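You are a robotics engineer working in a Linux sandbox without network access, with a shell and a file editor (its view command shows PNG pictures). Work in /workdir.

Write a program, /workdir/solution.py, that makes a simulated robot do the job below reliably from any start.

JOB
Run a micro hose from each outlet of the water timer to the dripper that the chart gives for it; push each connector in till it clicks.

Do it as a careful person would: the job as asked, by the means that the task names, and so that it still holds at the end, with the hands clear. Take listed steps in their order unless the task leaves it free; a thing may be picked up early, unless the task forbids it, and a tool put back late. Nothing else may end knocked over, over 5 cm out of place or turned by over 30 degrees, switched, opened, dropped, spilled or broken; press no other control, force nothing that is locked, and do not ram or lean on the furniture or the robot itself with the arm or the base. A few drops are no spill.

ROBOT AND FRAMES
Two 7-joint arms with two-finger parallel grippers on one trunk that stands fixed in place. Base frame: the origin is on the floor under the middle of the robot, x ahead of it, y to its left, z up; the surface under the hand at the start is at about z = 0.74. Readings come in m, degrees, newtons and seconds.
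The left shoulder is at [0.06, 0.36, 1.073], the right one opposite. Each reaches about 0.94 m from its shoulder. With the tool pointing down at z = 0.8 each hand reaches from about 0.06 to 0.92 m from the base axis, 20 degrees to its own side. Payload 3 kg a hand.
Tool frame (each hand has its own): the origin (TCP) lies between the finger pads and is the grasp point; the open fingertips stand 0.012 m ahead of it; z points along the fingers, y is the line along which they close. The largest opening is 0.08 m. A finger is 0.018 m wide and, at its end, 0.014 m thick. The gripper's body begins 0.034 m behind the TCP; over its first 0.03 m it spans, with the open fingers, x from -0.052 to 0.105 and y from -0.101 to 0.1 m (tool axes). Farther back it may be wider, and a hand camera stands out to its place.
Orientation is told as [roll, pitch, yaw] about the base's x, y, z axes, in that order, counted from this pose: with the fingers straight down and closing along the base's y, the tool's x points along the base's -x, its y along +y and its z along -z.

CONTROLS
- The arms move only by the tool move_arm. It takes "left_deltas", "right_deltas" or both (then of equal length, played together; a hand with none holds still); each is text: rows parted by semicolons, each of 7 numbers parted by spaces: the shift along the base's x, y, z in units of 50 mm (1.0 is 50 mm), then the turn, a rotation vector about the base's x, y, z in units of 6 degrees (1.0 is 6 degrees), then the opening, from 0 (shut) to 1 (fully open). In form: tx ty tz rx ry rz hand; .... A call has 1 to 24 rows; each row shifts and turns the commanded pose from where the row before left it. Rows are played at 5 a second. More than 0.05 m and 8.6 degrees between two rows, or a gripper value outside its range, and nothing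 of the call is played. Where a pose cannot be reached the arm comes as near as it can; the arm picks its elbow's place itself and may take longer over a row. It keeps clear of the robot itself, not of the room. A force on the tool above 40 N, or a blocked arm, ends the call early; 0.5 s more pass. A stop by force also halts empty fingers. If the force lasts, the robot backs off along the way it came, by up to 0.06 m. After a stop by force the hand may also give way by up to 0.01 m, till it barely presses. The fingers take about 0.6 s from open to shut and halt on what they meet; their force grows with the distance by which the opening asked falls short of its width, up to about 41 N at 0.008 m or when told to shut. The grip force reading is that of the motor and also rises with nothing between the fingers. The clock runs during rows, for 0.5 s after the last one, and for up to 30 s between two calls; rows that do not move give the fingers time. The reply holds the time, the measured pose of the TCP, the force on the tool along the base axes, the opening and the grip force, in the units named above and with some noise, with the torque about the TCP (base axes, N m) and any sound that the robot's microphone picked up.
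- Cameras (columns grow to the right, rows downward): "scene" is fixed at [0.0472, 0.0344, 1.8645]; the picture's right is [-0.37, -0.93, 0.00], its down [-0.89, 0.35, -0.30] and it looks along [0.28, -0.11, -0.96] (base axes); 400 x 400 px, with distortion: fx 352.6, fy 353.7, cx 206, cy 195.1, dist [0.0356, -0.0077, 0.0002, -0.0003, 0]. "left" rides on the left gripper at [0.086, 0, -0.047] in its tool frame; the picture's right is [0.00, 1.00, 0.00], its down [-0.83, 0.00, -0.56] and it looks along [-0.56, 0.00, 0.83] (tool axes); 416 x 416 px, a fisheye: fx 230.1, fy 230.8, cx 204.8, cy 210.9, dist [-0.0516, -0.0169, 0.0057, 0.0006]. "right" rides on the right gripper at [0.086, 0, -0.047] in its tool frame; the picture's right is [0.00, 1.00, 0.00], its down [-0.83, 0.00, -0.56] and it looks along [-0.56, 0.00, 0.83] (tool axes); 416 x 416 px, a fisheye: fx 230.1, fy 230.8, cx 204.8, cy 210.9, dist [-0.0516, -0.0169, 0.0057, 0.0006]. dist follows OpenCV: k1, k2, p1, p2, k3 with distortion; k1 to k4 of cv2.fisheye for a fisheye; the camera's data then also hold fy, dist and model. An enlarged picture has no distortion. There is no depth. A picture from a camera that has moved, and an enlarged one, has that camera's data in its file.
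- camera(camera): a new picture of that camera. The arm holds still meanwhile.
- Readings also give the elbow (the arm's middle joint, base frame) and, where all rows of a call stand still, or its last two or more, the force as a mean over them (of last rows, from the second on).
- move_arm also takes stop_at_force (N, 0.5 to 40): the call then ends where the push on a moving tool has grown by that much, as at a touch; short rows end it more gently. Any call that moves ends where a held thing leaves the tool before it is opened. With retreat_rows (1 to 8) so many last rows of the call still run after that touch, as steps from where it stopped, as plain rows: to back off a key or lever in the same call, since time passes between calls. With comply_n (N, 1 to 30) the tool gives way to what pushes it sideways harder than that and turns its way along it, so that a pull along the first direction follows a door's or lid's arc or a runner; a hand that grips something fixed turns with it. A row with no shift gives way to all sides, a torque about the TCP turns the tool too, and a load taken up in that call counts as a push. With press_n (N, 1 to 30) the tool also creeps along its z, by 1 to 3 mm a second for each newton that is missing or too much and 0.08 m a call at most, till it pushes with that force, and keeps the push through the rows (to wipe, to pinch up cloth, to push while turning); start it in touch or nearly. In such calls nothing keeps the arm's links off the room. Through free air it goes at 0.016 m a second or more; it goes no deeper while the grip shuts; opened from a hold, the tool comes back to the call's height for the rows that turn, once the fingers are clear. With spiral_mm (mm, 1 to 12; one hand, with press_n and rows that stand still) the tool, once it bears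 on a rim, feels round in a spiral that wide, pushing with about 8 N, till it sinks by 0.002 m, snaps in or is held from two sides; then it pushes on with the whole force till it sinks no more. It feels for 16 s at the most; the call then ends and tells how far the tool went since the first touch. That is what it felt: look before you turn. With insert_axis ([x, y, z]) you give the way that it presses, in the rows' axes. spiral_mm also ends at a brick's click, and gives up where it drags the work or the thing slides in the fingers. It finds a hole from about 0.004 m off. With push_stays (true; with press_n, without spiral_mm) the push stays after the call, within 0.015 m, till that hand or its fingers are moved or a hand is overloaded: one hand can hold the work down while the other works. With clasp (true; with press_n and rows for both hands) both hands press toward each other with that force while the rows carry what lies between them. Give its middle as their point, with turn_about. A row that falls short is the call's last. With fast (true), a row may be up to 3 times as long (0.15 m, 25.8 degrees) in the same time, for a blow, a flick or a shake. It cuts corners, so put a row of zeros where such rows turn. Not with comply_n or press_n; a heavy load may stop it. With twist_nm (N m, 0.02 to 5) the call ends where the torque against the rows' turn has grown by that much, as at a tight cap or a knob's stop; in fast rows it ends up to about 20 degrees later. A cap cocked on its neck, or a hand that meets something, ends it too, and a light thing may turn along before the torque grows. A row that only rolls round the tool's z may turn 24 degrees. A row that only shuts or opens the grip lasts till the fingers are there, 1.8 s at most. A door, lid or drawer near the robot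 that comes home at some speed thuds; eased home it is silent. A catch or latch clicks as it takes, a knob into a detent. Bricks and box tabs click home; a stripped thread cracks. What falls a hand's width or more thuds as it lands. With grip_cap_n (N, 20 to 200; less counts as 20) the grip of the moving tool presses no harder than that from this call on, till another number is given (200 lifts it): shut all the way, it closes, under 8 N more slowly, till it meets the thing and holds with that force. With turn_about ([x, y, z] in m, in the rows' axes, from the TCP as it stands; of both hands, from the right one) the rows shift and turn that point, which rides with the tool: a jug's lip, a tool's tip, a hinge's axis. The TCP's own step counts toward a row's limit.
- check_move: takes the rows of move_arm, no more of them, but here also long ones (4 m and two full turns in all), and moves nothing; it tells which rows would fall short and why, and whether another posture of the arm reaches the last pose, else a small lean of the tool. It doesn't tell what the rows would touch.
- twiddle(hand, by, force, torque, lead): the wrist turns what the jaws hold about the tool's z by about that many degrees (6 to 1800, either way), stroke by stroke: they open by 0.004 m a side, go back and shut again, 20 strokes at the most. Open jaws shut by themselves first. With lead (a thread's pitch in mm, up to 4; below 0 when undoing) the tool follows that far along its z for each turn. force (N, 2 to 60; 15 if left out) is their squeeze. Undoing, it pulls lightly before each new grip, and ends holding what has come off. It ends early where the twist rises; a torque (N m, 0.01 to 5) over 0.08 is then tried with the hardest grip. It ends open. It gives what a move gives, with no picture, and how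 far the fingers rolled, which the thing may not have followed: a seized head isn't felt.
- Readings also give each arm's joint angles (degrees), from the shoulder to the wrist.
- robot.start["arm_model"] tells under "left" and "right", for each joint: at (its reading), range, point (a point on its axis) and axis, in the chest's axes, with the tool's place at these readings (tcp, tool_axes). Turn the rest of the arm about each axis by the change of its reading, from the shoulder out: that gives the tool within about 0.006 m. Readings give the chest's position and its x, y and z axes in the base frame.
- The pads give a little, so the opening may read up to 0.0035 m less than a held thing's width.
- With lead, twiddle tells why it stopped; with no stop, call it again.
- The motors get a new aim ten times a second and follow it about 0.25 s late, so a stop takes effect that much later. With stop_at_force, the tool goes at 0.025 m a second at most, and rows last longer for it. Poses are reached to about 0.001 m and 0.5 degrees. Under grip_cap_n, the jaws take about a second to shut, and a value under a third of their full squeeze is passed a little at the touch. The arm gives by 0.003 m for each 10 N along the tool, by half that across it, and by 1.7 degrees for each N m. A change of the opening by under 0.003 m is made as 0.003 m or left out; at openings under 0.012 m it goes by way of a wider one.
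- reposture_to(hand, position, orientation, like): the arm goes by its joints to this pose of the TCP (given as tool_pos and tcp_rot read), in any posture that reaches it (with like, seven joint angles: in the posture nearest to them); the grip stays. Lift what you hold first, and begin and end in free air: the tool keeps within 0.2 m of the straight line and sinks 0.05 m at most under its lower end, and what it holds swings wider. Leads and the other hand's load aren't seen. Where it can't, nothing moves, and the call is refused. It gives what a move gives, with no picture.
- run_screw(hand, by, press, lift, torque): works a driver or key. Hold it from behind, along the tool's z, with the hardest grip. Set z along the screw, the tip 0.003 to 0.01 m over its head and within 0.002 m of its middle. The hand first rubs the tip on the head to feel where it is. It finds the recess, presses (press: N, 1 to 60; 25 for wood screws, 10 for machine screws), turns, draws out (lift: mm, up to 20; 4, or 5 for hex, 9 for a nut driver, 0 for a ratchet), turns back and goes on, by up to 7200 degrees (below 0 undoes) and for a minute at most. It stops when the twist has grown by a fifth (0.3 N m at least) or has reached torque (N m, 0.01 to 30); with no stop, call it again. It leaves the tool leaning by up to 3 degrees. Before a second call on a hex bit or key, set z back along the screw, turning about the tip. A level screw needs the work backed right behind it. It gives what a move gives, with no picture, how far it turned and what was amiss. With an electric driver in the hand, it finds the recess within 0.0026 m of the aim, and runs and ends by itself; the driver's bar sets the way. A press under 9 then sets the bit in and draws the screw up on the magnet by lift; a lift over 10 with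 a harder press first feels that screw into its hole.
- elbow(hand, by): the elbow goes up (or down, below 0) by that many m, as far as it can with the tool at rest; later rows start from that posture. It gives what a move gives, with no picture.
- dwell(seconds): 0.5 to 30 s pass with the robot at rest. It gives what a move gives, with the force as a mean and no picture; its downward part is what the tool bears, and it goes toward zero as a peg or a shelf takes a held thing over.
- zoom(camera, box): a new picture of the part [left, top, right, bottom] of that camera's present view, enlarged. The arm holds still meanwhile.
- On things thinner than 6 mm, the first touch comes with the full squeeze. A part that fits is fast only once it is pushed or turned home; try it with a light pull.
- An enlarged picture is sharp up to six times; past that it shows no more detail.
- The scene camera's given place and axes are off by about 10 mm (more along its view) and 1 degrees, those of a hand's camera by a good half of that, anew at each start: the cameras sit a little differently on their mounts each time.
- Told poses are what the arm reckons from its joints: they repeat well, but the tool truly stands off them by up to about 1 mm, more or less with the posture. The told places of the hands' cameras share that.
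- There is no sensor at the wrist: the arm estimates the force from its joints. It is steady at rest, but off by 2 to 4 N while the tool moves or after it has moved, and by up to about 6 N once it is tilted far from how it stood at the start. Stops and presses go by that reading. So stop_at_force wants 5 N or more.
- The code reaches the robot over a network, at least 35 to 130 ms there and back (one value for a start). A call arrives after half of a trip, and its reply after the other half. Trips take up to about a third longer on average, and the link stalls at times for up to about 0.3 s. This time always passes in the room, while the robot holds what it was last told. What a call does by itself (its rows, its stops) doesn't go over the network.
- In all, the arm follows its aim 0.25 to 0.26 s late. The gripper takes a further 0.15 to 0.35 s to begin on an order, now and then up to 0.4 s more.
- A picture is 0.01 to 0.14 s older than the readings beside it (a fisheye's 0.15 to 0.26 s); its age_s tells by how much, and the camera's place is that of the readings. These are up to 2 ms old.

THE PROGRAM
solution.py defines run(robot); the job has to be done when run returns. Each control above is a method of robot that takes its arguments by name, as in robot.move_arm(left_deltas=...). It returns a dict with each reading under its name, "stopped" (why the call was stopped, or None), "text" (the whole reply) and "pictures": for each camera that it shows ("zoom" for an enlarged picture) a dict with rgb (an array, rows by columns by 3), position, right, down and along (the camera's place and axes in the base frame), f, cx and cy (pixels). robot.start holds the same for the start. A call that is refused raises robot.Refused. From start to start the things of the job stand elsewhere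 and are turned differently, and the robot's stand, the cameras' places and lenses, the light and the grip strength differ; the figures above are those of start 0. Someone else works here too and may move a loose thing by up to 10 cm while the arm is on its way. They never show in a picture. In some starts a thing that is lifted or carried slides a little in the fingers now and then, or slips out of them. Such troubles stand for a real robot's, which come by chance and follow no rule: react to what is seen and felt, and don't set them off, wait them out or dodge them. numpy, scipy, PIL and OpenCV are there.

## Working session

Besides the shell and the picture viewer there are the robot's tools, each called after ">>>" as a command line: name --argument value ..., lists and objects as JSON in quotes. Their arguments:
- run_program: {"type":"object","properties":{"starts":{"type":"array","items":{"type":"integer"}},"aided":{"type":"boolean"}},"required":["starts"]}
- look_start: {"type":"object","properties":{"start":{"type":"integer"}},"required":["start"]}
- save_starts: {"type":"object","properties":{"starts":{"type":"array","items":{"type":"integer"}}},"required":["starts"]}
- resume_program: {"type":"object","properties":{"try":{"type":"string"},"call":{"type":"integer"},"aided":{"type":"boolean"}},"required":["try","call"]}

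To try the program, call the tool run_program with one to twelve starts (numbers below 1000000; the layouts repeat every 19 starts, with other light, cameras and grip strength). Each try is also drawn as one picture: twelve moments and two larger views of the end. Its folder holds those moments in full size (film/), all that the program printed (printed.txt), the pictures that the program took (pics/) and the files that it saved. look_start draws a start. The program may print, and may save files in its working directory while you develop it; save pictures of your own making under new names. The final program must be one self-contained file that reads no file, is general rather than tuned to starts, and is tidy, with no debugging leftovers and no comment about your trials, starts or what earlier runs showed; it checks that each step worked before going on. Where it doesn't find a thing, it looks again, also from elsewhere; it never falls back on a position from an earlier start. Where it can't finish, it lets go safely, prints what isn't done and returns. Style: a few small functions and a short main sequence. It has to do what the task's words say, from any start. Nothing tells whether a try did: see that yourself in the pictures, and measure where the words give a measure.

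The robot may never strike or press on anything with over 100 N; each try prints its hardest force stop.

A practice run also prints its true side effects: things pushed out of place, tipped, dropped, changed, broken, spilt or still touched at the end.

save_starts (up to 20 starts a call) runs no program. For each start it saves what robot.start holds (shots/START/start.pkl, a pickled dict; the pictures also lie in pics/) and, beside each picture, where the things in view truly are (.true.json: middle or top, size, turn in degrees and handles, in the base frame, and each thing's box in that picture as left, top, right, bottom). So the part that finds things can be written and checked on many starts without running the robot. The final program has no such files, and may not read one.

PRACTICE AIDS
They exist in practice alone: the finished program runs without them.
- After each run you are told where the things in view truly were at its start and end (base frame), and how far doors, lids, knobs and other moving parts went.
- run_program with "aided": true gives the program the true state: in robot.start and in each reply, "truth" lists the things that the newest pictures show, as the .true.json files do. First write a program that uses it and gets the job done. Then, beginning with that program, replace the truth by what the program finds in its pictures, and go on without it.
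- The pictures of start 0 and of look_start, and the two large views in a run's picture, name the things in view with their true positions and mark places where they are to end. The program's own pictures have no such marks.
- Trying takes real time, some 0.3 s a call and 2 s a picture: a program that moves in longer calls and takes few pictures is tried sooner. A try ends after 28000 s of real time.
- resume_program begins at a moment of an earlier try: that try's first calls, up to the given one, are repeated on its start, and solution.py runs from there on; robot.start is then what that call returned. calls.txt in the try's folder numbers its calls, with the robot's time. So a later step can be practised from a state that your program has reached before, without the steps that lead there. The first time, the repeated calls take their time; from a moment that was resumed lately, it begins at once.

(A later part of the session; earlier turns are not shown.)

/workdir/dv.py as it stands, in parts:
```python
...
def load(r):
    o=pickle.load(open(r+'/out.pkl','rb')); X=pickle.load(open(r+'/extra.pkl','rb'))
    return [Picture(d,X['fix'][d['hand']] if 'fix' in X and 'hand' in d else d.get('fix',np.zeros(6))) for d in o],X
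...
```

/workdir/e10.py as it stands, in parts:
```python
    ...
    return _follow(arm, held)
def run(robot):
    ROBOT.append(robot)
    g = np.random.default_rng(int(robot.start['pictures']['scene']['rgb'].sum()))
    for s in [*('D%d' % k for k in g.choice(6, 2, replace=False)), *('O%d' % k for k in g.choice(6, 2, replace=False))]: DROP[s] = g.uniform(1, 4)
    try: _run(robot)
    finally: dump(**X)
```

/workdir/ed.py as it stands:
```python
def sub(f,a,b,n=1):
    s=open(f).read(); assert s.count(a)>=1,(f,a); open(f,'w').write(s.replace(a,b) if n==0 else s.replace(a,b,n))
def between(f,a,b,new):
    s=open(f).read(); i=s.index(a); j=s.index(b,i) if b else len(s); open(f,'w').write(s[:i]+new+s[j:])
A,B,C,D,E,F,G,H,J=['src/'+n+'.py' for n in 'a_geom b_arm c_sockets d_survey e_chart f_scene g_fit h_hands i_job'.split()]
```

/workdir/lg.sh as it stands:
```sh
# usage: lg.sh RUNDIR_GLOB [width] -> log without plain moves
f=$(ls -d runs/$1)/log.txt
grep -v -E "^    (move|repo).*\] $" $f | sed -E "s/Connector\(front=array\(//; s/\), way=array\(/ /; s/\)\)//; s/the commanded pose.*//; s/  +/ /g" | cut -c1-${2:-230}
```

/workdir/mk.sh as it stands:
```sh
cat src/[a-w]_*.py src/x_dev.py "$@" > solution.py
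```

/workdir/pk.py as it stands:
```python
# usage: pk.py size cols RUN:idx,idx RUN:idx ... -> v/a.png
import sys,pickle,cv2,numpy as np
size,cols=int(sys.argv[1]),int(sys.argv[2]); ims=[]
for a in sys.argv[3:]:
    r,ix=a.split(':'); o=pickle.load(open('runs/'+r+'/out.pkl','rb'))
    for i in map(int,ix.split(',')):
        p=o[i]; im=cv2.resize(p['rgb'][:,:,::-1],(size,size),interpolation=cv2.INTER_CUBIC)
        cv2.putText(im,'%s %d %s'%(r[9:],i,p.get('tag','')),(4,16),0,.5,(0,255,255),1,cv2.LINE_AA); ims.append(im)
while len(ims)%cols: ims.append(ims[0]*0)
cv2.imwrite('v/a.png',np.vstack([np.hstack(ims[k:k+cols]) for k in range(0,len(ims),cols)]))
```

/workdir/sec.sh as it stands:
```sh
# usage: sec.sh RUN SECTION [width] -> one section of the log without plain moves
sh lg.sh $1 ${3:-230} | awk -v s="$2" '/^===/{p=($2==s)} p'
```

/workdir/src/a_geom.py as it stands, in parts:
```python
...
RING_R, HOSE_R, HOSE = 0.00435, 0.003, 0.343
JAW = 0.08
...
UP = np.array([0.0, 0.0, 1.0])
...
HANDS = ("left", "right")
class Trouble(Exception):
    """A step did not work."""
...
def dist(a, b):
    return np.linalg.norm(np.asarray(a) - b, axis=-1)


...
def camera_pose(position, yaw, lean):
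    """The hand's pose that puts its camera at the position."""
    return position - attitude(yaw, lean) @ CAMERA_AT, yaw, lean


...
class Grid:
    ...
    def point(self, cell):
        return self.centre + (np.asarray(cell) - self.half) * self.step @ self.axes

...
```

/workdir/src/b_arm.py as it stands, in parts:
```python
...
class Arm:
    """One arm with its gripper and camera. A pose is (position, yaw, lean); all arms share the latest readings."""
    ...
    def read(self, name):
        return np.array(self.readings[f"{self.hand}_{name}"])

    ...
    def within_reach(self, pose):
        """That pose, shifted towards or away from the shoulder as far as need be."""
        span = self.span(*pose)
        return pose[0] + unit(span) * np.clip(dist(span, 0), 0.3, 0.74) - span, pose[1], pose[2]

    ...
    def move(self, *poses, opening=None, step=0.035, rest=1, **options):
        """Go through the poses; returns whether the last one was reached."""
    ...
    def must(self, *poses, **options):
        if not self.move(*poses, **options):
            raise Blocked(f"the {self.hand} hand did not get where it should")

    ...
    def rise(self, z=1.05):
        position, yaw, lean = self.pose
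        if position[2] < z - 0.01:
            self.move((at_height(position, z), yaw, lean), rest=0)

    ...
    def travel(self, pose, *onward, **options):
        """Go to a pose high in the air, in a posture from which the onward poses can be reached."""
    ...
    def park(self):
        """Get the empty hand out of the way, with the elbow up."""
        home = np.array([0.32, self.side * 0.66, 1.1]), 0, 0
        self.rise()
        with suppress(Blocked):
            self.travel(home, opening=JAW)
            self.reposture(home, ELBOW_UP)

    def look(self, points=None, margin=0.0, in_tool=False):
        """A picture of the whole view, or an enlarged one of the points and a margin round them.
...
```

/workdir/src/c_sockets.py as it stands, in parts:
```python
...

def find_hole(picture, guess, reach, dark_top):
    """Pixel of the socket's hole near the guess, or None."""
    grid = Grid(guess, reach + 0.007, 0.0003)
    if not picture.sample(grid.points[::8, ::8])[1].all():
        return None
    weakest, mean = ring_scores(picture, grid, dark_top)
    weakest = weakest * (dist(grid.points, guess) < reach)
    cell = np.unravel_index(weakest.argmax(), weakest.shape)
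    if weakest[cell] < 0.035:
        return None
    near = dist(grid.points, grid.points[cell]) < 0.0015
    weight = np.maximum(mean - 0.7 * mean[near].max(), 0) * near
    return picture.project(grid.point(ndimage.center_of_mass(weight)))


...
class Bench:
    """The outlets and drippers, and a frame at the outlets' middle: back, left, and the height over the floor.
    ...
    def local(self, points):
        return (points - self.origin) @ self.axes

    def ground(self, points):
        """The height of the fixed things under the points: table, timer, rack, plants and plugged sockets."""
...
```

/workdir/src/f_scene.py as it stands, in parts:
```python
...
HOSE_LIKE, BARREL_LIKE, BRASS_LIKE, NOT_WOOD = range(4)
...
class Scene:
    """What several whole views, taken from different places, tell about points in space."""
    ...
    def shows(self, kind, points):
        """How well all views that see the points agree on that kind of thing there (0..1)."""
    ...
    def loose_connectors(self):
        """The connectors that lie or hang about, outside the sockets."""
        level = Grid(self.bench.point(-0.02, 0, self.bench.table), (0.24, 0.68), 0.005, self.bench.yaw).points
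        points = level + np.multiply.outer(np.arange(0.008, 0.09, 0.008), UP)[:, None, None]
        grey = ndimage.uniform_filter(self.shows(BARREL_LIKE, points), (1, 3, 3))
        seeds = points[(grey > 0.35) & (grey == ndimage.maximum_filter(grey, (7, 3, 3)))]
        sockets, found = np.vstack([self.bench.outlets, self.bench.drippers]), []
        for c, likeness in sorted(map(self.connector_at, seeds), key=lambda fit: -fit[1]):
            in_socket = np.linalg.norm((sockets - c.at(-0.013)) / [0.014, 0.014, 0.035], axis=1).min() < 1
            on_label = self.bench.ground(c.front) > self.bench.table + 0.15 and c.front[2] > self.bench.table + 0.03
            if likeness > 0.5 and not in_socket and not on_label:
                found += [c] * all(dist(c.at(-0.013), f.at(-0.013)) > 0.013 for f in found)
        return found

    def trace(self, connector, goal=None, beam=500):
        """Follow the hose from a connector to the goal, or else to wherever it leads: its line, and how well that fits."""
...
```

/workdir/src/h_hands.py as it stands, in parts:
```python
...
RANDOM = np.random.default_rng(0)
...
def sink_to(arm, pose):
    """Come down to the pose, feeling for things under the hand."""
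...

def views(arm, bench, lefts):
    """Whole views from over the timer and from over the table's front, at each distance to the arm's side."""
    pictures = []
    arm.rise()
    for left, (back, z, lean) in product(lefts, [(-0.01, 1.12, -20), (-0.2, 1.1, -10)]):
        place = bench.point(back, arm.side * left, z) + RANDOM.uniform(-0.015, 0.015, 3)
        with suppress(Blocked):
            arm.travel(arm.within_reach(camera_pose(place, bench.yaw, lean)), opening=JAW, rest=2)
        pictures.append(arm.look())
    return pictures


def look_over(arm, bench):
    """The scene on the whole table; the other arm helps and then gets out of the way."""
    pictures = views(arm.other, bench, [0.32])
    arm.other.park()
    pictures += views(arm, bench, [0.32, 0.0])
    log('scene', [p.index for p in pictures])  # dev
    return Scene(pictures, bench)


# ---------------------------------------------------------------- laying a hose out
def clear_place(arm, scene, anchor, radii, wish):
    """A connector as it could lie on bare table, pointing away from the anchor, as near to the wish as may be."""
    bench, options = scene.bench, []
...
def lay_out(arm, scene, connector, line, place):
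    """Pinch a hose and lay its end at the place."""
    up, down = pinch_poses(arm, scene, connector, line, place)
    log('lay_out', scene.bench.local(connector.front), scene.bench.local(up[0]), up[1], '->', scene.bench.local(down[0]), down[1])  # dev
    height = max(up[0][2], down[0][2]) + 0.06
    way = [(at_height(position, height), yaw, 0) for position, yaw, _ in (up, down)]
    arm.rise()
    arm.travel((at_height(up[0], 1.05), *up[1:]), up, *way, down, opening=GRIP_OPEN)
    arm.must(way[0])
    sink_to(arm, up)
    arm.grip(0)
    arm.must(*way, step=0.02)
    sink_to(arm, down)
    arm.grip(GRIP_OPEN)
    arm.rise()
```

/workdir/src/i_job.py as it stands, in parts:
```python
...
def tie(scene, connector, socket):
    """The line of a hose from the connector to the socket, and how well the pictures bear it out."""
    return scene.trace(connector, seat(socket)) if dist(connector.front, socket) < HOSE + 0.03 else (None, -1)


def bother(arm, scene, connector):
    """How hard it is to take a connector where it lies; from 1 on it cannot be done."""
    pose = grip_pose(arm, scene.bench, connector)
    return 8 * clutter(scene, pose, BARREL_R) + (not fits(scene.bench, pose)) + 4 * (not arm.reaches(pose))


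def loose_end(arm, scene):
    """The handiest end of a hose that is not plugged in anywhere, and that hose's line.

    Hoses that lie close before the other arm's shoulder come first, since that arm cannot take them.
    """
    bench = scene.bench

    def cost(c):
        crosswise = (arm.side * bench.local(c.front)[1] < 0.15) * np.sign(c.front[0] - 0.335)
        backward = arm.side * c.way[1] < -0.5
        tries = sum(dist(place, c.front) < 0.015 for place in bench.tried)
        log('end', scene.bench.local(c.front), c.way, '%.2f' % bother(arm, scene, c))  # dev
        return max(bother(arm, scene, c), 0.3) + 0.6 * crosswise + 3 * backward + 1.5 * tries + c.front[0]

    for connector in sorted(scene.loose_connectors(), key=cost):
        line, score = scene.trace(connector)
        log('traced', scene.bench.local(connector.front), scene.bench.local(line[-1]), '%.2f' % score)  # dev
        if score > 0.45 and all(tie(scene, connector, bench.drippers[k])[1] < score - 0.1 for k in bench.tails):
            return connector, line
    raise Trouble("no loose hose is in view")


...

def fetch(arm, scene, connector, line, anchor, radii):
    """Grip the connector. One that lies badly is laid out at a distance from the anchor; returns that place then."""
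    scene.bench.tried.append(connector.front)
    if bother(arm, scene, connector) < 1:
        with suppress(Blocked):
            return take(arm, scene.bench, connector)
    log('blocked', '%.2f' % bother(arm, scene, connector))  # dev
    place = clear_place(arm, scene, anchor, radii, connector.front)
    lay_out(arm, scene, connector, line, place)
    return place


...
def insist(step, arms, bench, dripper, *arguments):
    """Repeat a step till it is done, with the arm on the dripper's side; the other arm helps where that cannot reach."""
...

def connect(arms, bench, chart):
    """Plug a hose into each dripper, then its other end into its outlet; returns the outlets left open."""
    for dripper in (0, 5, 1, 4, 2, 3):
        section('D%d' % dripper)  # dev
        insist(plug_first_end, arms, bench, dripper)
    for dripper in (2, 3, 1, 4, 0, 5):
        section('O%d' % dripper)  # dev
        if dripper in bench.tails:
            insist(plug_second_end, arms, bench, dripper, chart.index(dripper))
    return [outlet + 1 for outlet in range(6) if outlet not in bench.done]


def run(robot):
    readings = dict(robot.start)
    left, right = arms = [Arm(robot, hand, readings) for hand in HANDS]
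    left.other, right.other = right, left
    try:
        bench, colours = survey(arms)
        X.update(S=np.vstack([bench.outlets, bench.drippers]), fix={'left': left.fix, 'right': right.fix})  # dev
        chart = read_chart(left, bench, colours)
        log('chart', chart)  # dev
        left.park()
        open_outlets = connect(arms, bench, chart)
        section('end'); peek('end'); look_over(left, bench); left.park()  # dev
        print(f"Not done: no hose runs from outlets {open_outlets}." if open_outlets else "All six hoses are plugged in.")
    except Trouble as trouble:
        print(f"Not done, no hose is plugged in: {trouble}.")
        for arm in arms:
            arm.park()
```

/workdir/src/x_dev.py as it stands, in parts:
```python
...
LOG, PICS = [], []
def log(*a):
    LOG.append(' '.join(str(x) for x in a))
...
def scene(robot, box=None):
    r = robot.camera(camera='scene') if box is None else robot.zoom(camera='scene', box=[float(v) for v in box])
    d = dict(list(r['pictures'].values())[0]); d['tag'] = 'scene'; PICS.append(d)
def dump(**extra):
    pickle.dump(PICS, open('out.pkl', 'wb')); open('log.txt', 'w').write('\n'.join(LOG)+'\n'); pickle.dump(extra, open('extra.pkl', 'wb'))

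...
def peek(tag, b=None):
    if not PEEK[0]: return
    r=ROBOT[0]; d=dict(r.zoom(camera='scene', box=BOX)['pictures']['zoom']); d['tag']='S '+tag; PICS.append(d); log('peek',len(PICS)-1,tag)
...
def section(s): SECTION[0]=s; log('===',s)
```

```bash
cd /workdir && sh sec.sh 030_start64 O1 150 | grep -v -E "^(refit)" | sed -n '9,48p'; echo; grep -E "stopped in row|leant" runs/030_start57/log.txt | grep -v "changed by as much" | sed -E "s/ q \[[^]]*\]//; s/the commanded pose.*//" | cut -c1-230
```

```text
held 161 [14.7043 0.532 24.4469] 43.8 0.92 0.56 0.0134
DROP hover (array([ 0.462 , -0.1708, 0.8424]), np.float64(-0.26934021938269836), np.float64(43.90004360109338
TROUBLE test drop
peek 162 trouble
scene [163, 164, 165, 166, 167, 168]
ties 
 [ 0.0059 -0.3726 0.7552] [0. 0. 0. 0. 1.19 0.25] 
 [0.1049 0.4911 0.7447] [1.21 0. 0. 0. 0. 0. ] 
 [ 0.1068 -0.4957 0.7421] [0. 0. 0. 0. 0. 1.17] 
 [ 0.0009 -0.0284 0.7965] [0.32 0.56 0. 0. 0. 0. ]* 
 left [-0.0021 0.3847 0.7472]
blocked 4.26
lay_out [ 0.0009 -0.0284 0.7965] [ 0.0279 -0.025 0.8148] 9.817720877793178 -> [-0.1501 0.0879 0.7656] 12.000000000000057
 move l 1118.8 [0.3202, -0.0694, 0.8898] [-4.1, 0.0, 12.3] F [1.1, -1.2, -3.2] w 0.0133 q [30, 10, 28, 140, -6, 28, 75] ['heard: pop, thud']
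TROUBLE the left hand did not get where it should
peek 169 trouble
scene [170, 171, 172, 173, 174, 175]
ties 
 [-0.1187 -0.2209 0.7496] [0. 0. 0. 0. 0. 0.] 
 [ 0.0077 -0.3741 0.7515] [0. 0. 0. 0. 1.21 0.01] 
 [ 0.1041 -0.4951 0.7448] [0. 0. 0. 0. 0. 1.15] 
 [0.1047 0.4892 0.7501] [1.18 0. 0. 0. 0. 0. ] 
 left [-0.0021 0.3847 0.7472]
TROUBLE the free end of a hose is not in view
peek 176 trouble
scene [177, 178, 179, 180, 181, 182]
ties 
 [-0.1195 -0.222 0.7488] [0. 0. 0. 0. 0. 0.] 
 [ 0.0085 -0.3773 0.7497] [0. 0. 0. 0. 1.23 0.16] 
 [ 0.1065 -0.4957 0.7489] [0. 0. 0. 0. 0. 1.14] 
 [0.1029 0.4885 0.7536] [1.13 0.01 0. 0. 0. 0. ] 
 left [-0.0021 0.3847 0.7472]
TROUBLE the free end of a hose is not in view
peek 183 trouble
scene [184, 185, 186, 187, 188, 189]
ties 
 [-0.1183 -0.2218 0.7483] [0. 0. 0. 0. 0. 0.] 
 [ 0.0085 -0.376 0.752 ] [0. 0. 0. 0. 1.19 0.04] 
 [ 0.1025 -0.4929 0.7464] [0. 0. 0. 0. 0. 1.12] 
 [0.1026 0.4874 0.7526] [1.19 0.01 0. 0. 0. 0. ] 

    move r 316.9 [0.4823, -0.2763, 0.8227] [-0.1, -47.2, -0.3] F [2.3, 0.7, 3.9] w 0.0137 ['the right tool went since the first touch: [0.0007, -0.0001, -0.0048]', 'stopped in row 3 (right hand): it sank and bears again, or is hel
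    move l 400.5 [0.4812, 0.0848, 0.8234] [-0.2, -44.6, 0.4] F [2.2, 1.8, 2.6] w 0.0137 ['the left tool went since the first touch: [-0.0002, -0.0017, -0.007]', 'stopped in row 3 (left hand): it sank and bears again, or is held fr
    move r 485.2 [0.4786, -0.1866, 0.8188] [-0.1, -47.4, -0.1] F [2.9, 0.4, 3.4] w 0.0137 ['the right tool went since the first touch: [-0.0009, -0.0024, -0.0116]', 'heard: snap', 'stopped in row 3 (right hand): it sank and bears 
    move l 672.0 [0.4806, -0.005, 0.8179] [-0.4, -47.2, 0.4] F [0.6, -0.4, 0.4] w 0.0137 ['the left tool went since the first touch: [-0.0011, -0.0001, -0.008]', 'heard: snap', 'stopped in row 3 (left hand): it sank and bears agai
    move r 984.1 [0.4803, -0.0959, 0.8183] [0.0, -47.9, -0.7] F [1.8, -0.1, 1.5] w 0.0137 ['the right tool went since the first touch: [-0.0012, -0.0005, -0.0084]', 'heard: snap', 'stopped in row 3 (right hand): it sank and bears 
    move l 1117.3 [0.4061, 0.0544, 0.8024] [1.2, -50.1, -1.0] F [-1.1, 0.2, 2.6] w 0.0137 ['the left tool went since the first touch: [-0.0017, -0.0009, -0.0068]', 'stopped in row 3 (left hand): it sank and bears again, or is held
    move r 1197.3 [0.4113, -0.1563, 0.8036] [-0.4, -42.3, 0.2] F [2.8, 1.5, 4.6] w 0.0137 ['the right tool went since the first touch: [-0.0004, -0.002, -0.011]', 'heard: snap', 'stopped in row 3 (right hand): it sank and bears ag
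    move l 1323.9 [0.409, -0.0712, 0.8043] [0.0, -46.5, 0.3] F [-0.3, -0.9, 0.7] w 0.0137 ['the left tool went since the first touch: [-0.0006, -0.0001, -0.0054]', 'stopped in row 3 (left hand): it sank and bears again, or is held
    move r 1409.7 [0.4082, -0.031, 0.8049] [1.5, -49.5, -1.9] F [1.0, 2.6, 2.7] w 0.0137 ['the right tool went since the first touch: [-0.0015, -0.0013, -0.0055]', 'stopped in row 3 (right hand): it sank and bears again, or is hel
    move l 1634.8 [0.4073, 0.0129, 0.8007] [-0.4, -49.6, 0.6] F [-1.5, -0.6, 1.7] w 0.0137 ['the left tool went since the first touch: [-0.0008, -0.0004, -0.0084]', 'heard: snap', 'stopped in row 3 (left hand): it sank and bears a
    move r 2005.9 [0.4425, -0.1614, 0.95] [-0.7, 0.4, -21.9] F [1.4, 12.6, -15.4] w 0.005 ['stopped in row 4 (right hand): the force on the tool passed its limit at 51 N (the readings are from after the stop); 
    move r 2010.0 [0.4407, -0.1635, 0.9527] [-1.5, 1.3, -22.0] F [1.5, 6.0, -14.2] w 0.0286 ['stopped in row 2 (right hand): the force on the tool passed its limit at 48 N (the readings are from after the stop); 
    move r 2012.0 [0.423, -0.2056, 0.948] [-3.0, 1.0, -18.8] F [1.4, 12.4, -9.5] w 0.0801 ['stopped in row 3 (right hand): the force on the tool passed its limit at 55 N (the readings are from after the stop); 
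    move r 2014.2 [0.4232, -0.2336, 0.9401] [-4.7, 0.9, -15.3] F [1.2, 18.1, -15.5] w 0.0801 ['stopped in row 2 (right hand): the force on the tool passed its limit at 48 N (the readings are from after the stop); 
    move r 2016.4 [0.4213, -0.2493, 0.9336] [-5.4, 1.1, -13.8] F [1.7, 18.9, -15.2] w 0.0801 ['stopped in row 2 (right hand): the force on the tool passed its limit at 49 N (the readings are from after the stop); 
    move r 2018.5 [0.4218, -0.2674, 0.933] [-5.4, 1.0, -12.6] F [0.0, 2.7, 1.2] w 0.0798 ['heard: pop', 'stopped in row 2 (right hand): the force on the tool passed its limit at 48 N (the readings are from after the stop); 
    move r 2240.8 [0.4057, -0.1152, 0.8039] [1.1, -49.8, -1.8] F [0.6, 2.9, 1.2] w 0.0134 ['right hand out of reach, approached as far as the arm can: row 3 (row 3: joint 6 at its end (1 is at the shoulder); short by 0.0 m and 0.0
```

```bash
cd /workdir && cat > t33.py <<'EOF'
# how well do the whole views tell a filled socket from an empty one?
exec(open('dv.py').read())
from multiprocessing import Pool
OUT={2:0,0:1,4:2,1:3,5:4,3:5}
def one(r):
    P,X=load(r); b=Bench(X['S'][:6],X['S'][6:]); f=np.zeros(12,bool); out=[]; sec=None
    for l in open(r+'/log.txt'):
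        if l.startswith('==='): sec=l.split()[1]
        if l.startswith('peek') and 'plugged' in l: f[6+int(sec[1]) if sec[0]=='D' else OUT[int(sec[1])]]=True
        if l.startswith('scene'):
            ix=eval(l[6:]); sc=Scene([P[i] for i in ix],b)
            v=sc.shows(BARREL_LIKE,X['S'][:,None]+np.array([0.012,0.017,0.022])[:,None]*UP).mean(1)
            out+=[(r[5:],sec,ix[0],k,f[k],v[k]) for k in range(12)]
    return out
R=[r for r in sorted(glob.glob('runs/02[89]_*')) if r!='runs/029_start50']
o=sum(Pool(2).map(one,R),[])
for filled in (True,False):
    for k in range(12):
        v=np.array([q[5] for q in o if q[3]==k and q[4]==filled]); print(filled,k,len(v),np.percentile(v,[0,1,10,50,90,99,100]).round(2))
EOF
python t33.py; python pk.py 400 3 030_start64:162,169 030_start60:$(grep "^peek" runs/030_start60/log.txt | awk '/trouble/{n++} n==4{print $2; exit}')  030_start68:$(grep "^peek" runs/030_start68/log.txt | awk '/trouble/{n++} n==3{print $2; exit}') 030_start61:$(grep "^peek" runs/030_start61/log.txt | tail -2 | head -1 | awk '{print $2}') 030_start57:$(grep "^peek" runs/030_start57/log.txt | awk '/trouble/{n++} n==5{print $2; exit}')
```

```text
True 0 233 [0.18 0.29 0.39 0.62 0.76 0.84 0.86]
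True 1 69 [0.19 0.21 0.24 0.38 0.6  0.77 0.78]
True 2 108 [0.16 0.19 0.22 0.34 0.49 0.59 0.72]
True 3 160 [0.19 0.2  0.27 0.46 0.68 0.77 0.78]
True 4 19 [0.24 0.24 0.28 0.38 0.55 0.85 0.91]
True 5 193 [0.3  0.37 0.56 0.74 0.85 0.94 0.94]
True 6 388 [0.11 0.21 0.43 0.68 0.83 0.9  0.95]
True 7 344 [0.13 0.23 0.38 0.67 0.81 0.87 0.91]
True 8 300 [0.14 0.25 0.4  0.6  0.77 0.92 0.95]
True 9 265 [0.22 0.29 0.38 0.63 0.79 0.87 0.9 ]
True 10 322 [0.14 0.2  0.49 0.75 0.86 0.93 0.98]
True 11 368 [0.07 0.17 0.32 0.55 0.74 0.92 0.94]
False 0 175 [0.02 0.05 0.07 0.11 0.17 0.23 0.27]
False 1 339 [0.   0.   0.01 0.04 0.08 0.12 0.14]
False 2 300 [0.   0.   0.   0.02 0.05 0.09 0.11]
False 3 248 [0.   0.   0.   0.01 0.03 0.06 0.08]
False 4 389 [0.   0.   0.   0.02 0.06 0.09 0.12]
False 5 215 [0.   0.   0.02 0.04 0.08 0.11 0.13]
False 6 20 [0. 0. 0. 0. 0. 0. 0.]
False 7 64 [0. 0. 0. 0. 0. 0. 0.]
False 8 108 [0.08 0.08 0.12 0.15 0.22 0.26 0.27]
False 9 143 [0. 0. 0. 0. 0. 0. 0.]
False 10 86 [0.1  0.11 0.16 0.21 0.26 0.34 0.36]
False 11 40 [0.18 0.2  0.25 0.32 0.42 0.47 0.48]
```

View /workdir/v/a.png

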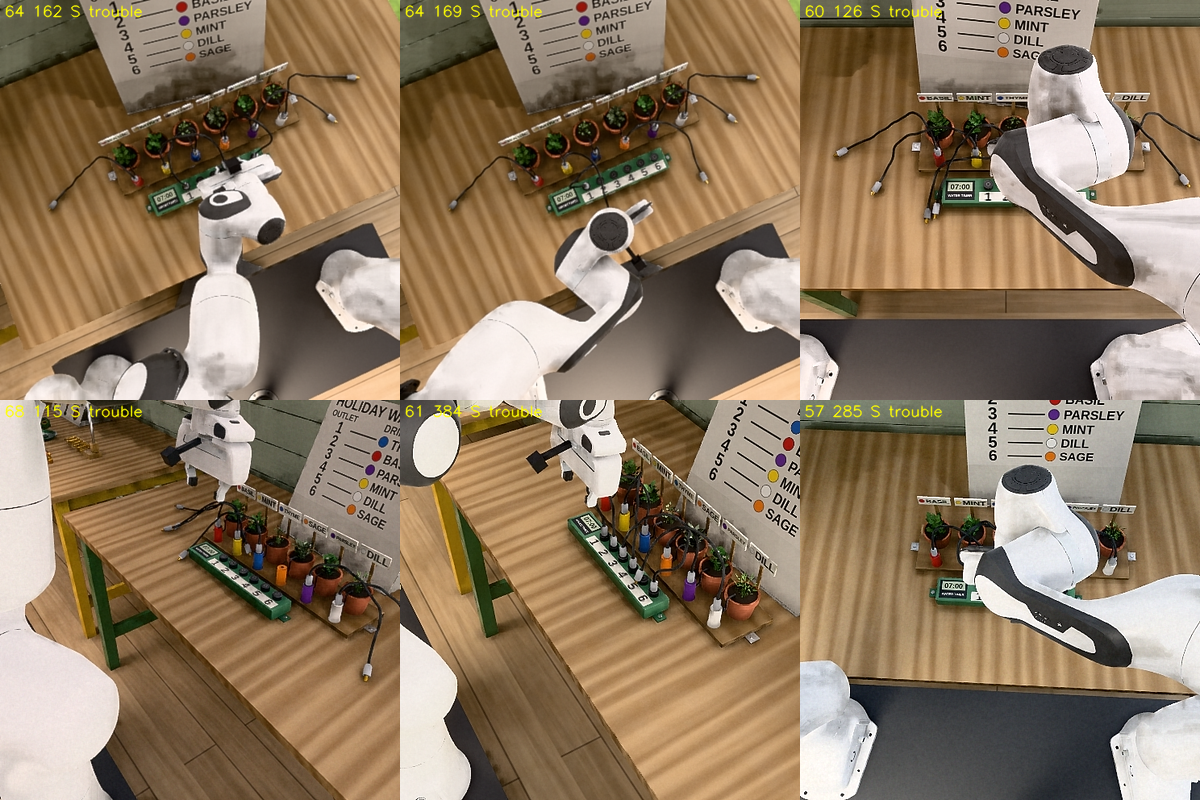

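```bash
cd /workdir && cp -r src src_old5 && cat > /tmp/e6.py <<'EOF'
exec(open('ed.py').read())
sub(F,"sockets, found = np.vstack([self.bench.outlets, self.bench.drippers]), []","sockets, found = np.vstack([self.bench.outlets[self.bench.done], self.bench.drippers]), []")
sub(C,'''def find_hole(picture, guess, reach, dark_top):''','''def find_hole(picture, guess, reach, dark_top, least=0.035):''')
sub(C,"    if weakest[cell] < 0.035:\n","    if least > 0.035: log('hole', '%.3f' % weakest[cell])  # dev\n    if weakest[cell] < least:\n")
sub(H,'''    height = max(up[0][2], down[0][2]) + 0.06
''','''    among_sockets = scene.bench.ground(up[0]) > scene.bench.table + 0.02
    height = max(up[0][2] + 0.06, down[0][2] + 0.06, 0.93 * among_sockets)
''')
sub(H,"    arm.must(*way, step=0.02)\n    sink_to(arm, down)","    arm.must(*way, step=0.02, stop_at_force=18)\n    sink_to(arm, down)")
sub(H,'''

# ---------------------------------------------------------------- laying a hose out''','''

def open_holes(arm, bench):
    """For the outlets and for the drippers, whether each one's hole is seen to be empty."""
    sockets, empty = np.vstack([bench.outlets, bench.drippers]), np.zeros(12, bool)
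    for back in (0.02, -0.1):
        arm.move(arm.within_reach(camera_pose(bench.point(back, 0, 1.12), bench.yaw, -20)), rest=2)
        for pair in np.arange(12).reshape(6, 2):
            picture = arm.look(sockets[pair], 0.02)
            empty[pair] |= [find_hole(picture, sockets[k], 0.003, k < 6, least=0.1) is not None for k in pair]
    arm.park()
    return empty[:6], empty[6:]


# ---------------------------------------------------------------- laying a hose out''')
between(J,"def loose_end(","def fetch(",'''def share_out(scene, ends):
    """For each dripper with an unfinished hose, which of the ends is that hose's free one.

    They are shared out all at once, by the hoses that lead to them and by where they were left.
    """
    bench, weights = scene.bench, np.zeros((6, len(ends)))
    for (k, place), (i, end) in product(bench.tails.items(), enumerate(ends)):
        if dist(end.front, bench.drippers[k]) < HOSE + 0.03:
            nearness = max(1 - dist(end.front, place) / 0.15, 0)
            weights[k, i] = 0.01 + max(tie(scene, end, bench.drippers[k])[1], 0) + 0.4 * nearness
    log('ties', *['\\n   %s %s' % (bench.local(c.front), weights[:, j].round(2)) for j, c in enumerate(ends)])  # dev
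    return {k: ends[i] for k, i in zip(*linear_sum_assignment(-weights)) if weights[k, i] > 0}


def loose_end(arm, scene):
    """The handiest end of a hose that is not plugged in anywhere, and that hose's line.

    Hoses that lie close before the other arm's shoulder come first, since that arm cannot take them.
    """
    bench = scene.bench

    def cost(c):
        crosswise = (arm.side * bench.local(c.front)[1] < 0.15) * np.sign(c.front[0] - 0.335)
        backward = arm.side * c.way[1] < -0.5
        tries = sum(dist(place, c.front) < 0.015 for place in bench.tried)
        log('end', scene.bench.local(c.front), c.way, '%.2f' % bother(arm, scene, c))  # dev
        return max(bother(arm, scene, c), 0.3) + 0.6 * crosswise + 3 * backward + 1.5 * tries + c.front[0]

    ends = sorted(scene.loose_connectors(), key=cost)
    for end in ends:
        line, score = scene.trace(end)
        log('traced', scene.bench.local(end.front), scene.bench.local(line[-1]), '%.2f' % score)  # dev
        if score > 0.45 and all(tie(scene, end, bench.drippers[k])[1] < score - 0.1 for k in bench.tails):
            return end, line
    tails = share_out(scene, ends).values()
    for end in ends:
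        if all(end is not tail for tail in tails):
            return end, scene.trace(end)[0]
    raise Trouble("no loose hose is in view")


def tail_end(scene, dripper):
    """The free end of the hose that is plugged into the dripper, and that hose's line."""
    end = share_out(scene, scene.loose_connectors()).get(dripper)
    if end is None:
        raise Trouble("the free end of a hose is not in view")
    line, score = tie(scene, end, scene.bench.drippers[dripper])
    return end, line if score > 0.5 else scene.trace(end)[0]


''')
between(J,"def connect(","def run(",'''def connect(arms, bench, chart):
    """Plug a hose into each dripper, then its other end into its outlet; returns the outlets left without one.

    A last look at all sockets shows whether a connector has come out again; an outlet then gets it back.
    """
    for dripper in (0, 5, 1, 4, 2, 3):
        section('D%d' % dripper)  # dev
        insist(plug_first_end, arms, bench, dripper)
    for _ in range(2):
        for dripper in (2, 3, 1, 4, 0, 5):
            section('O%d' % dripper)  # dev
            if dripper in bench.tails:
                insist(plug_second_end, arms, bench, dripper, chart.index(dripper))
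        section('end')  # dev
        empty_outlets, empty_drippers = open_holes(arms[1], bench)
        bench.tails.update({chart[k]: bench.outlets[k] for k in bench.done if empty_outlets[k]})
        bench.done = [k for k in bench.done if not empty_outlets[k] and not empty_drippers[chart[k]]]
        if not bench.tails:
            break
    return [outlet + 1 for outlet in range(6) if outlet not in bench.done]


''')
sub(J,"        section('end'); peek('end'); look_over(left, bench); left.park()  # dev\n","        peek('end')  # dev\n")
EOF
python /tmp/e6.py; python - <<'EOF'
import pickle,numpy as np
X=pickle.load(open('runs/030_start64/extra.pkl','rb'))
open('e11.py','w').write('''
S=np.array(%s); FIX=np.array(%s)
def run(robot):
    readings=dict(robot.start); l,r=[Arm(robot,h,readings) for h in HANDS]; l.other,r.other=r,l; r.fix[:]=FIX
    print(open_holes(r,Bench(S[:6],S[6:]))); print(*[x[5:] for x in LOG if x.startswith('hole')]); dump()
'''%(X['S'].round(5).tolist(),X['fix']['right'].round(5).tolist()))
EOF
sh mk.sh e11.py; tail -1 runs/030_start64/calls.txt
```

```text
1494 2013.3 s reposture_to
```

```bash
cd /workdir && cat > /tmp/e7.py <<'EOF'
exec(open('ed.py').read())
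between(H,"def views(","def look_over(",'''def fly_over(arm, bench, lefts):
    """Hold the camera over the timer and over the table's front in turn, at each distance to the arm's side."""
    arm.rise()
    for left, (back, z, lean) in product(lefts, [(-0.01, 1.12, -20), (-0.2, 1.1, -10)]):
        place = bench.point(back, arm.side * left, z) + RANDOM.uniform(-0.015, 0.015, 3)
        with suppress(Blocked):
            arm.travel(arm.within_reach(camera_pose(place, bench.yaw, lean)), opening=JAW, rest=2)
        yield


''')
sub(H,"pictures = views(arm.other, bench, [0.32])","pictures = [arm.other.look() for _ in fly_over(arm.other, bench, [0.32])]")
sub(H,"pictures += views(arm, bench, [0.32, 0.0])","pictures += [arm.look() for _ in fly_over(arm, bench, [0.32, 0.0])]")
sub(H,'''    for back in (0.02, -0.1):
        arm.move(arm.within_reach(camera_pose(bench.point(back, 0, 1.12), bench.yaw, -20)), rest=2)
''','''    for _ in fly_over(arm, bench, [0.0]):
''')
EOF
python /tmp/e7.py; sh mk.sh e11.py
```

```text
(no output)
```

>>> resume_program --try "030_start64" --call 1494

```text
start 64: the program ran to its end; ended at 2026 s after 21 calls; force stops 1, the hardest at 44 N; side effects: none; picture: runs/031_start64/film.png
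truly, at the start (base frame, m): micro hose middle [0.273, 0.087, 0.744]; hose connector middle [0.266, 0.274, 0.747], turned -179.0 degrees; hose connector middle [0.279, -0.099, 0.747], turned -179.0 degrees; micro hose middle [0.27, -0.359, 0.744]; hose connector middle [0.266, -0.172, 0.747], turned -179.0 degrees; hose connector middle [0.274, -0.545, 0.747], turned -180.0 degrees; micro hose middle [0.329, 0.076, 0.744]; hose connector middle [0.306, 0.261, 0.747], turned -173.0 degrees; hose connector middle [0.353, -0.109, 0.747], turned -174.0 degrees; micro hose middle [0.339, -0.391, 0.744]; hose connector middle [0.342, -0.205, 0.747], turned 179.0 degrees; hose connector middle [0.337, -0.578, 0.747], turned 179.0 degrees; micro hose middle [0.396, 0.043, 0.744]; hose connector middle [0.405, 0.229, 0.747], turned 177.0 degrees; hose connector middle [0.388, -0.144, 0.747], turned 177.0 degrees; micro hose middle [0.41, -0.388, 0.744]
truly, at the end (base frame, m): micro hose middle [0.52, -0.293, 0.887]; hose connector middle [0.468, -0.213, 0.792], turned 7.0 degrees; hose connector middle [0.54, -0.375, 0.808], turned 180.0 degrees; micro hose middle [0.517, -0.008, 0.888]; hose connector middle [0.54, 0.075, 0.808], turned 2.0 degrees; hose connector middle [0.467, -0.087, 0.792], turned -173.0 degrees; micro hose middle [0.538, -0.073, 0.881]; hose connector middle [0.54, -0.105, 0.808], turned -65.0 degrees; hose connector middle [0.468, -0.045, 0.792], turned -120.0 degrees; micro hose middle [0.518, -0.207, 0.888]; hose connector middle [0.468, -0.129, 0.792], turned -5.0 degrees; hose connector middle [0.54, -0.285, 0.808], turned -180.0 degrees; micro hose middle [0.485, -0.07, 0.858]; hose connector middle [0.54, -0.015, 0.809], turned 0.0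 degrees; hose connector middle [0.374, -0.088, 0.754], turned 97.0 degrees; micro hose middle [0.494, -0.308, 0.817]
(array([False, False, False,  True, False,  True]), array([False, False, False, False, False, False]))
-0.000 -0.000 -0.000 0.236 -0.000 0.232 -0.000 0.005 -0.000 0.023 0.037 0.012 -0.000 -0.000 -0.000 0.136 -0.000 0.120 -0.000 -0.000 -0.000 -0.000 -0.000 0.050
```

```bash
cd /workdir && sh mk.sh e10.py
```

```text
(no output)
```

>>> run_program --starts '[60,61,64,68]'

```text
start 60: the program ran to its end; ended at 3328 s after 2375 calls; force stops 0; side effects: none; picture: runs/032_start60/film.png
truly, at the start (base frame, m): micro hose middle [0.268, 0.085, 0.744]; hose connector middle [0.28, 0.271, 0.747], turned 176.0 degrees; hose connector middle [0.257, -0.101, 0.747], turned 176.0 degrees; micro hose middle [0.288, -0.318, 0.744]; hose connector middle [0.289, -0.131, 0.747], turned 179.0 degrees; hose connector middle [0.287, -0.505, 0.747], turned 179.0 degrees; micro hose middle [0.356, 0.144, 0.744]; hose connector middle [0.377, 0.329, 0.747], turned 173.0 degrees; hose connector middle [0.334, -0.042, 0.747], turned 173.0 degrees; micro hose middle [0.335, -0.294, 0.744]; hose connector middle [0.344, -0.108, 0.747], turned 177.0 degrees; hose connector middle [0.327, -0.481, 0.747], turned 177.0 degrees; micro hose middle [0.39, 0.083, 0.744]; hose connector middle [0.402, 0.27, 0.747], turned 176.0 degrees; hose connector middle [0.379, -0.103, 0.747], turned 176.0 degrees; micro hose middle [0.376, -0.385, 0.744]
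truly, at the end (base frame, m): micro hose middle [0.517, -0.292, 0.888]; hose connector middle [0.468, -0.213, 0.792], turned -4.0 degrees; hose connector middle [0.54, -0.375, 0.808], turned 180.0 degrees; micro hose middle [0.447, -0.027, 0.814]; hose connector middle [0.297, -0.036, 0.748], turned -66.0 degrees; hose connector middle [0.54, -0.105, 0.808], turned -11.0 degrees; micro hose middle [0.521, -0.009, 0.887]; hose connector middle [0.54, 0.075, 0.808], turned -1.0 degrees; hose connector middle [0.468, -0.087, 0.792], turned -152.0 degrees; micro hose middle [0.531, -0.23, 0.888]; hose connector middle [0.468, -0.255, 0.792], turned 35.0 degrees; hose connector middle [0.54, -0.195, 0.808], turned 140.0 degrees; micro hose middle [0.51, -0.096, 0.89]; hose connector middle [0.54, -0.015, 0.808], turned 2.0 degrees; hose connector middle [0.468, -0.171, 0.792], turned -159.0 degrees; micro hose middle [0.505, -0.213, 0.89]
D0 test drop 2.0
D0 left hand: test drop
D4 test drop 2.2
D4 right hand: test drop
O2 left hand: the connector is not held well
O2 left hand: the connector is not held well
O2 left hand: the connector is not held well
O2 left hand: the connector is not held well
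O2 left hand: the connector is not held well
O2 left hand: the connector is not held well
O2 left hand: the connector is not held well
O2 left hand: the connector is not held well
O2 left hand: the connector is not held well
O2 left hand: the connector is not held well
O2 left hand: the connector has slid in the fingers
O1 test drop 1.6
O1 left hand: test drop
O2 left hand: the connector is not held well
O2 left hand: the left hand did not get where it should
O2 left hand: the connector is not held well
O2 left hand: the connector is not held well
O2 left hand: the connector is not held well
O2 left hand: the connector is not held well
O2 left hand: the connector has slid in the fingers
O2 left hand: the connector has slid in the fingers
O2 left hand: the connector is not held well
O2 left hand: the connector is not held well
Not done: no hose runs from outlets [1].

start 61: the program ran to its end; ended at 2825 s after 1958 calls; force stops 0; side effects: none; picture: runs/032_start61/film.png
truly, at the start (base frame, m): micro hose middle [0.409, 0.112, 0.744]; hose connector middle [0.41, 0.298, 0.747], turned 179.0 degrees; hose connector middle [0.409, -0.075, 0.747], turned 179.0 degrees; micro hose middle [0.43, -0.362, 0.744]; hose connector middle [0.408, -0.177, 0.747], turned -174.0 degrees; hose connector middle [0.452, -0.548, 0.747], turned -174.0 degrees; micro hose middle [0.486, 0.157, 0.744]; hose connector middle [0.484, 0.343, 0.747], turned -180.0 degrees; hose connector middle [0.489, -0.03, 0.747], turned -180.0 degrees; micro hose middle [0.528, -0.347, 0.744]; hose connector middle [0.483, -0.166, 0.747], turned -167.0 degrees; hose connector middle [0.573, -0.528, 0.747], turned -167.0 degrees; micro hose middle [0.556, 0.097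, 0.744]; hose connector middle [0.581, 0.281, 0.747], turned 172.0 degrees; hose connector middle [0.531, -0.088, 0.747], turned 172.0 degrees; micro hose middle [0.482, -0.238, 0.744]
truly, at the end (base frame, m): micro hose middle [0.656, 0.041, 0.89]; hose connector middle [0.69, 0.125, 0.808], turned 2.0 degrees; hose connector middle [0.617, -0.037, 0.792], turned -178.0 degrees; micro hose middle [0.667, -0.145, 0.886]; hose connector middle [0.69, -0.235, 0.808], turned -139.0 degrees; hose connector middle [0.618, -0.079, 0.792], turned -59.0 degrees; micro hose middle [0.671, -0.045, 0.887]; hose connector middle [0.69, 0.035, 0.808], turned 1.0 degrees; hose connector middle [0.618, -0.121, 0.792], turned -161.0 degrees; micro hose middle [0.667, -0.241, 0.886]; hose connector middle [0.602, -0.171, 0.79], turned 82.0 degrees; hose connector middle [0.69, -0.325, 0.808], turned 180.0 degrees; micro hose middle [0.653, -0.001, 0.887]; hose connector middle [0.69, -0.055, 0.808], turned 1.0 degrees; hose connector middle [0.618, 0.005, 0.792], turned -168.0 degrees; micro hose middle [0.659, -0.207, 0.886]
D5 test drop 1.3
D5 right hand: test drop
D4 test drop 2.3
D4 right hand: test drop
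O3 test drop 2.5
O3 right hand: test drop
O5 test drop hover
O5 right hand: test drop
O5 right hand: the free end of a hose is not in view
O5 right hand: the free end of a hose is not in view
O5 right hand: the free end of a hose is not in view
O5 right hand: the free end of a hose is not in view
O5 right hand: the free end of a hose is not in view
O5 right hand: the free end of a hose is not in view
O5 right hand: the free end of a hose is not in view
O5 right hand: the free end of a hose is not in view
O5 right hand: the free end of a hose is not in view
O5 right hand: the free end of a hose is not in view
O5 right hand: the free end of a hose is not in view
O5 right hand: the free end of a hose is not in view
O5 right hand: the free end of a hose is not in view
O5 right hand: the free end of a hose is not in view
O5 right hand: the free end of a hose is not in view
O5 right hand: the free end of a hose is not in view
O5 right hand: the free end of a hose is not in view
O5 right hand: the free end of a hose is not in view
O5 right hand: the free end of a hose is not in view
O5 right hand: the free end of a hose is not in view
O5 right hand: the free end of a hose is not in view
O5 right hand: the free end of a hose is not in view
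O5 right hand: the free end of a hose is not in view
O5 right hand: the free end of a hose is not in view
O5 right hand: the free end of a hose is not in view
Not done: no hose runs from outlets [2, 5].

start 64: the program ran to its end; ended at 2888 s after 1905 calls; force stops 0; side effects: none; picture: runs/032_start64/film.png
truly, at the start (base frame, m): micro hose middle [0.273, 0.087, 0.744]; hose connector middle [0.266, 0.274, 0.747], turned -179.0 degrees; hose connector middle [0.279, -0.099, 0.747], turned -179.0 degrees; micro hose middle [0.27, -0.359, 0.744]; hose connector middle [0.266, -0.172, 0.747], turned -179.0 degrees; hose connector middle [0.274, -0.545, 0.747], turned -180.0 degrees; micro hose middle [0.329, 0.076, 0.744]; hose connector middle [0.306, 0.261, 0.747], turned -173.0 degrees; hose connector middle [0.353, -0.109, 0.747], turned -174.0 degrees; micro hose middle [0.339, -0.391, 0.744]; hose connector middle [0.342, -0.205, 0.747], turned 179.0 degrees; hose connector middle [0.337, -0.578, 0.747], turned 179.0 degrees; micro hose middle [0.396, 0.043, 0.744]; hose connector middle [0.405, 0.229, 0.747], turned 177.0 degrees; hose connector middle [0.388, -0.144, 0.747], turned 177.0 degrees; micro hose middle [0.41, -0.388, 0.744]
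truly, at the end (base frame, m): micro hose middle [0.521, -0.293, 0.887]; hose connector middle [0.468, -0.213, 0.792], turned -12.0 degrees; hose connector middle [0.54, -0.375, 0.808], turned 180.0 degrees; micro hose middle [0.456, 0.017, 0.814]; hose connector middle [0.376, 0.026, 0.752], turned 133.0 degrees; hose connector middle [0.468, -0.087, 0.792], turned 30.0 degrees; micro hose middle [0.616, 0.181, 0.816]; hose connector middle [0.54, 0.075, 0.808], turned 1.0 degrees; hose connector middle [0.664, 0.338, 0.749], turned 148.0 degrees; micro hose middle [0.507, -0.212, 0.889]; hose connector middle [0.468, -0.129, 0.792], turned -28.0 degrees; hose connector middle [0.54, -0.285, 0.808], turned -179.0 degrees; micro hose middle [0.497, -0.067, 0.882]; hose connector middle [0.468, -0.171, 0.792], turned 117.0 degrees; hose connector middle [0.54, -0.015, 0.808], turned 113.0 degrees; micro hose middle [0.53, -0.057, 0.888]
D0 test drop hover
D0 left hand: test drop
D1 test drop 2.1
D1 left hand: test drop
D4 right hand: the right hand did not get where it should
D3 right hand: no loose hose is in view
D3 right hand: the right hand did not get where it should
D3 right hand: a hose lies out of reach
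D3 right hand: a hose lies out of reach
D3 left hand: the left hand did not get where it should
D3 right hand: the right hand did not get where it should
D3 right hand: the right hand did not get where it should
D3 right hand: no loose hose is in view
D3 right hand: no loose hose is in view
D3 right hand: the right hand did not get where it should
D3 right hand: no loose hose is in view
D3 right hand: no loose hose is in view
D3 right hand: the right hand did not get where it should
O2 test drop 2.6
O2 left hand: test drop
O0 left hand: a hose lies out of reach
O0 right hand: a hose lies out of reach
O0 left hand: a hose lies out of reach
O0 right hand: a hose lies out of reach
O0 left hand: a hose lies out of reach
O0 right hand: a hose lies out of reach
O0 test drop hover
O0 left hand: test drop
O0 left hand: a hose lies out of reach
O0 right hand: a hose lies out of reach
O0 left hand: a hose lies out of reach
O0 right hand: a hose lies out of reach
Not done: no hose runs from outlets [6].

start 68: the program ran to its end; ended at 2001 s after 1334 calls; force stops 0; side effects: none; picture: runs/032_start68/film.png
truly, at the start (base frame, m): micro hose middle [0.493, 0.163, 0.746]; hose connector middle [0.459, 0.342, 0.747], turned -67.0 degrees; hose connector middle [0.5, -0.022, 0.747], turned -174.0 degrees; micro hose middle [0.506, -0.344, 0.744]; hose connector middle [0.48, -0.161, 0.747], turned -176.0 degrees; hose connector middle [0.538, -0.527, 0.747], turned -170.0 degrees; micro hose middle [0.494, 0.202, 0.746]; hose connector middle [0.519, 0.387, 0.747], turned 178.0 degrees; hose connector middle [0.454, 0.02, 0.747], turned -138.0 degrees; micro hose middle [0.569, -0.244, 0.746]; hose connector middle [0.497, -0.074, 0.747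], turned -164.0 degrees; hose connector middle [0.683, -0.384, 0.748], turned -39.0 degrees; micro hose middle [0.579, 0.235, 0.744]; hose connector middle [0.601, 0.42, 0.747], turned 173.0 degrees; hose connector middle [0.558, 0.049, 0.747], turned 173.0 degrees; micro hose middle [0.603, -0.294, 0.744]
truly, at the end (base frame, m): micro hose middle [0.708, 0.094, 0.89]; hose connector middle [0.74, 0.175, 0.808], turned 1.0 degrees; hose connector middle [0.668, 0.013, 0.792], turned 180.0 degrees; micro hose middle [0.717, -0.191, 0.889]; hose connector middle [0.669, -0.113, 0.792], turned 88.0 degrees; hose connector middle [0.74, -0.275, 0.808], turned -179.0 degrees; micro hose middle [0.71, -0.156, 0.884]; hose connector middle [0.668, -0.155, 0.792], turned -6.0 degrees; hose connector middle [0.74, -0.095, 0.808], turned 155.0 degrees; micro hose middle [0.701, 0.057, 0.883]; hose connector middle [0.668, 0.055, 0.792], turned 30.0 degrees; hose connector middle [0.74, -0.005, 0.808], turned 177.0 degrees; micro hose middle [0.712, 0.004, 0.889]; hose connector middle [0.74, 0.085, 0.808], turned 1.0 degrees; hose connector middle [0.668, -0.071, 0.792], turned -149.0 degrees; micro hose middle [0.707, -0.118, 0.888]
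D1 test drop hover
D1 left hand: test drop
D2 test drop hover
D2 left hand: test drop
D3 right hand: no loose hose is in view
D3 right hand: a hose lies out of reach
O3 test drop 2.8
O3 right hand: test drop
O5 right hand: the free end of a hose is not in view
O5 test drop 2.5
O5 right hand: test drop
All six hoses are plugged in.
```

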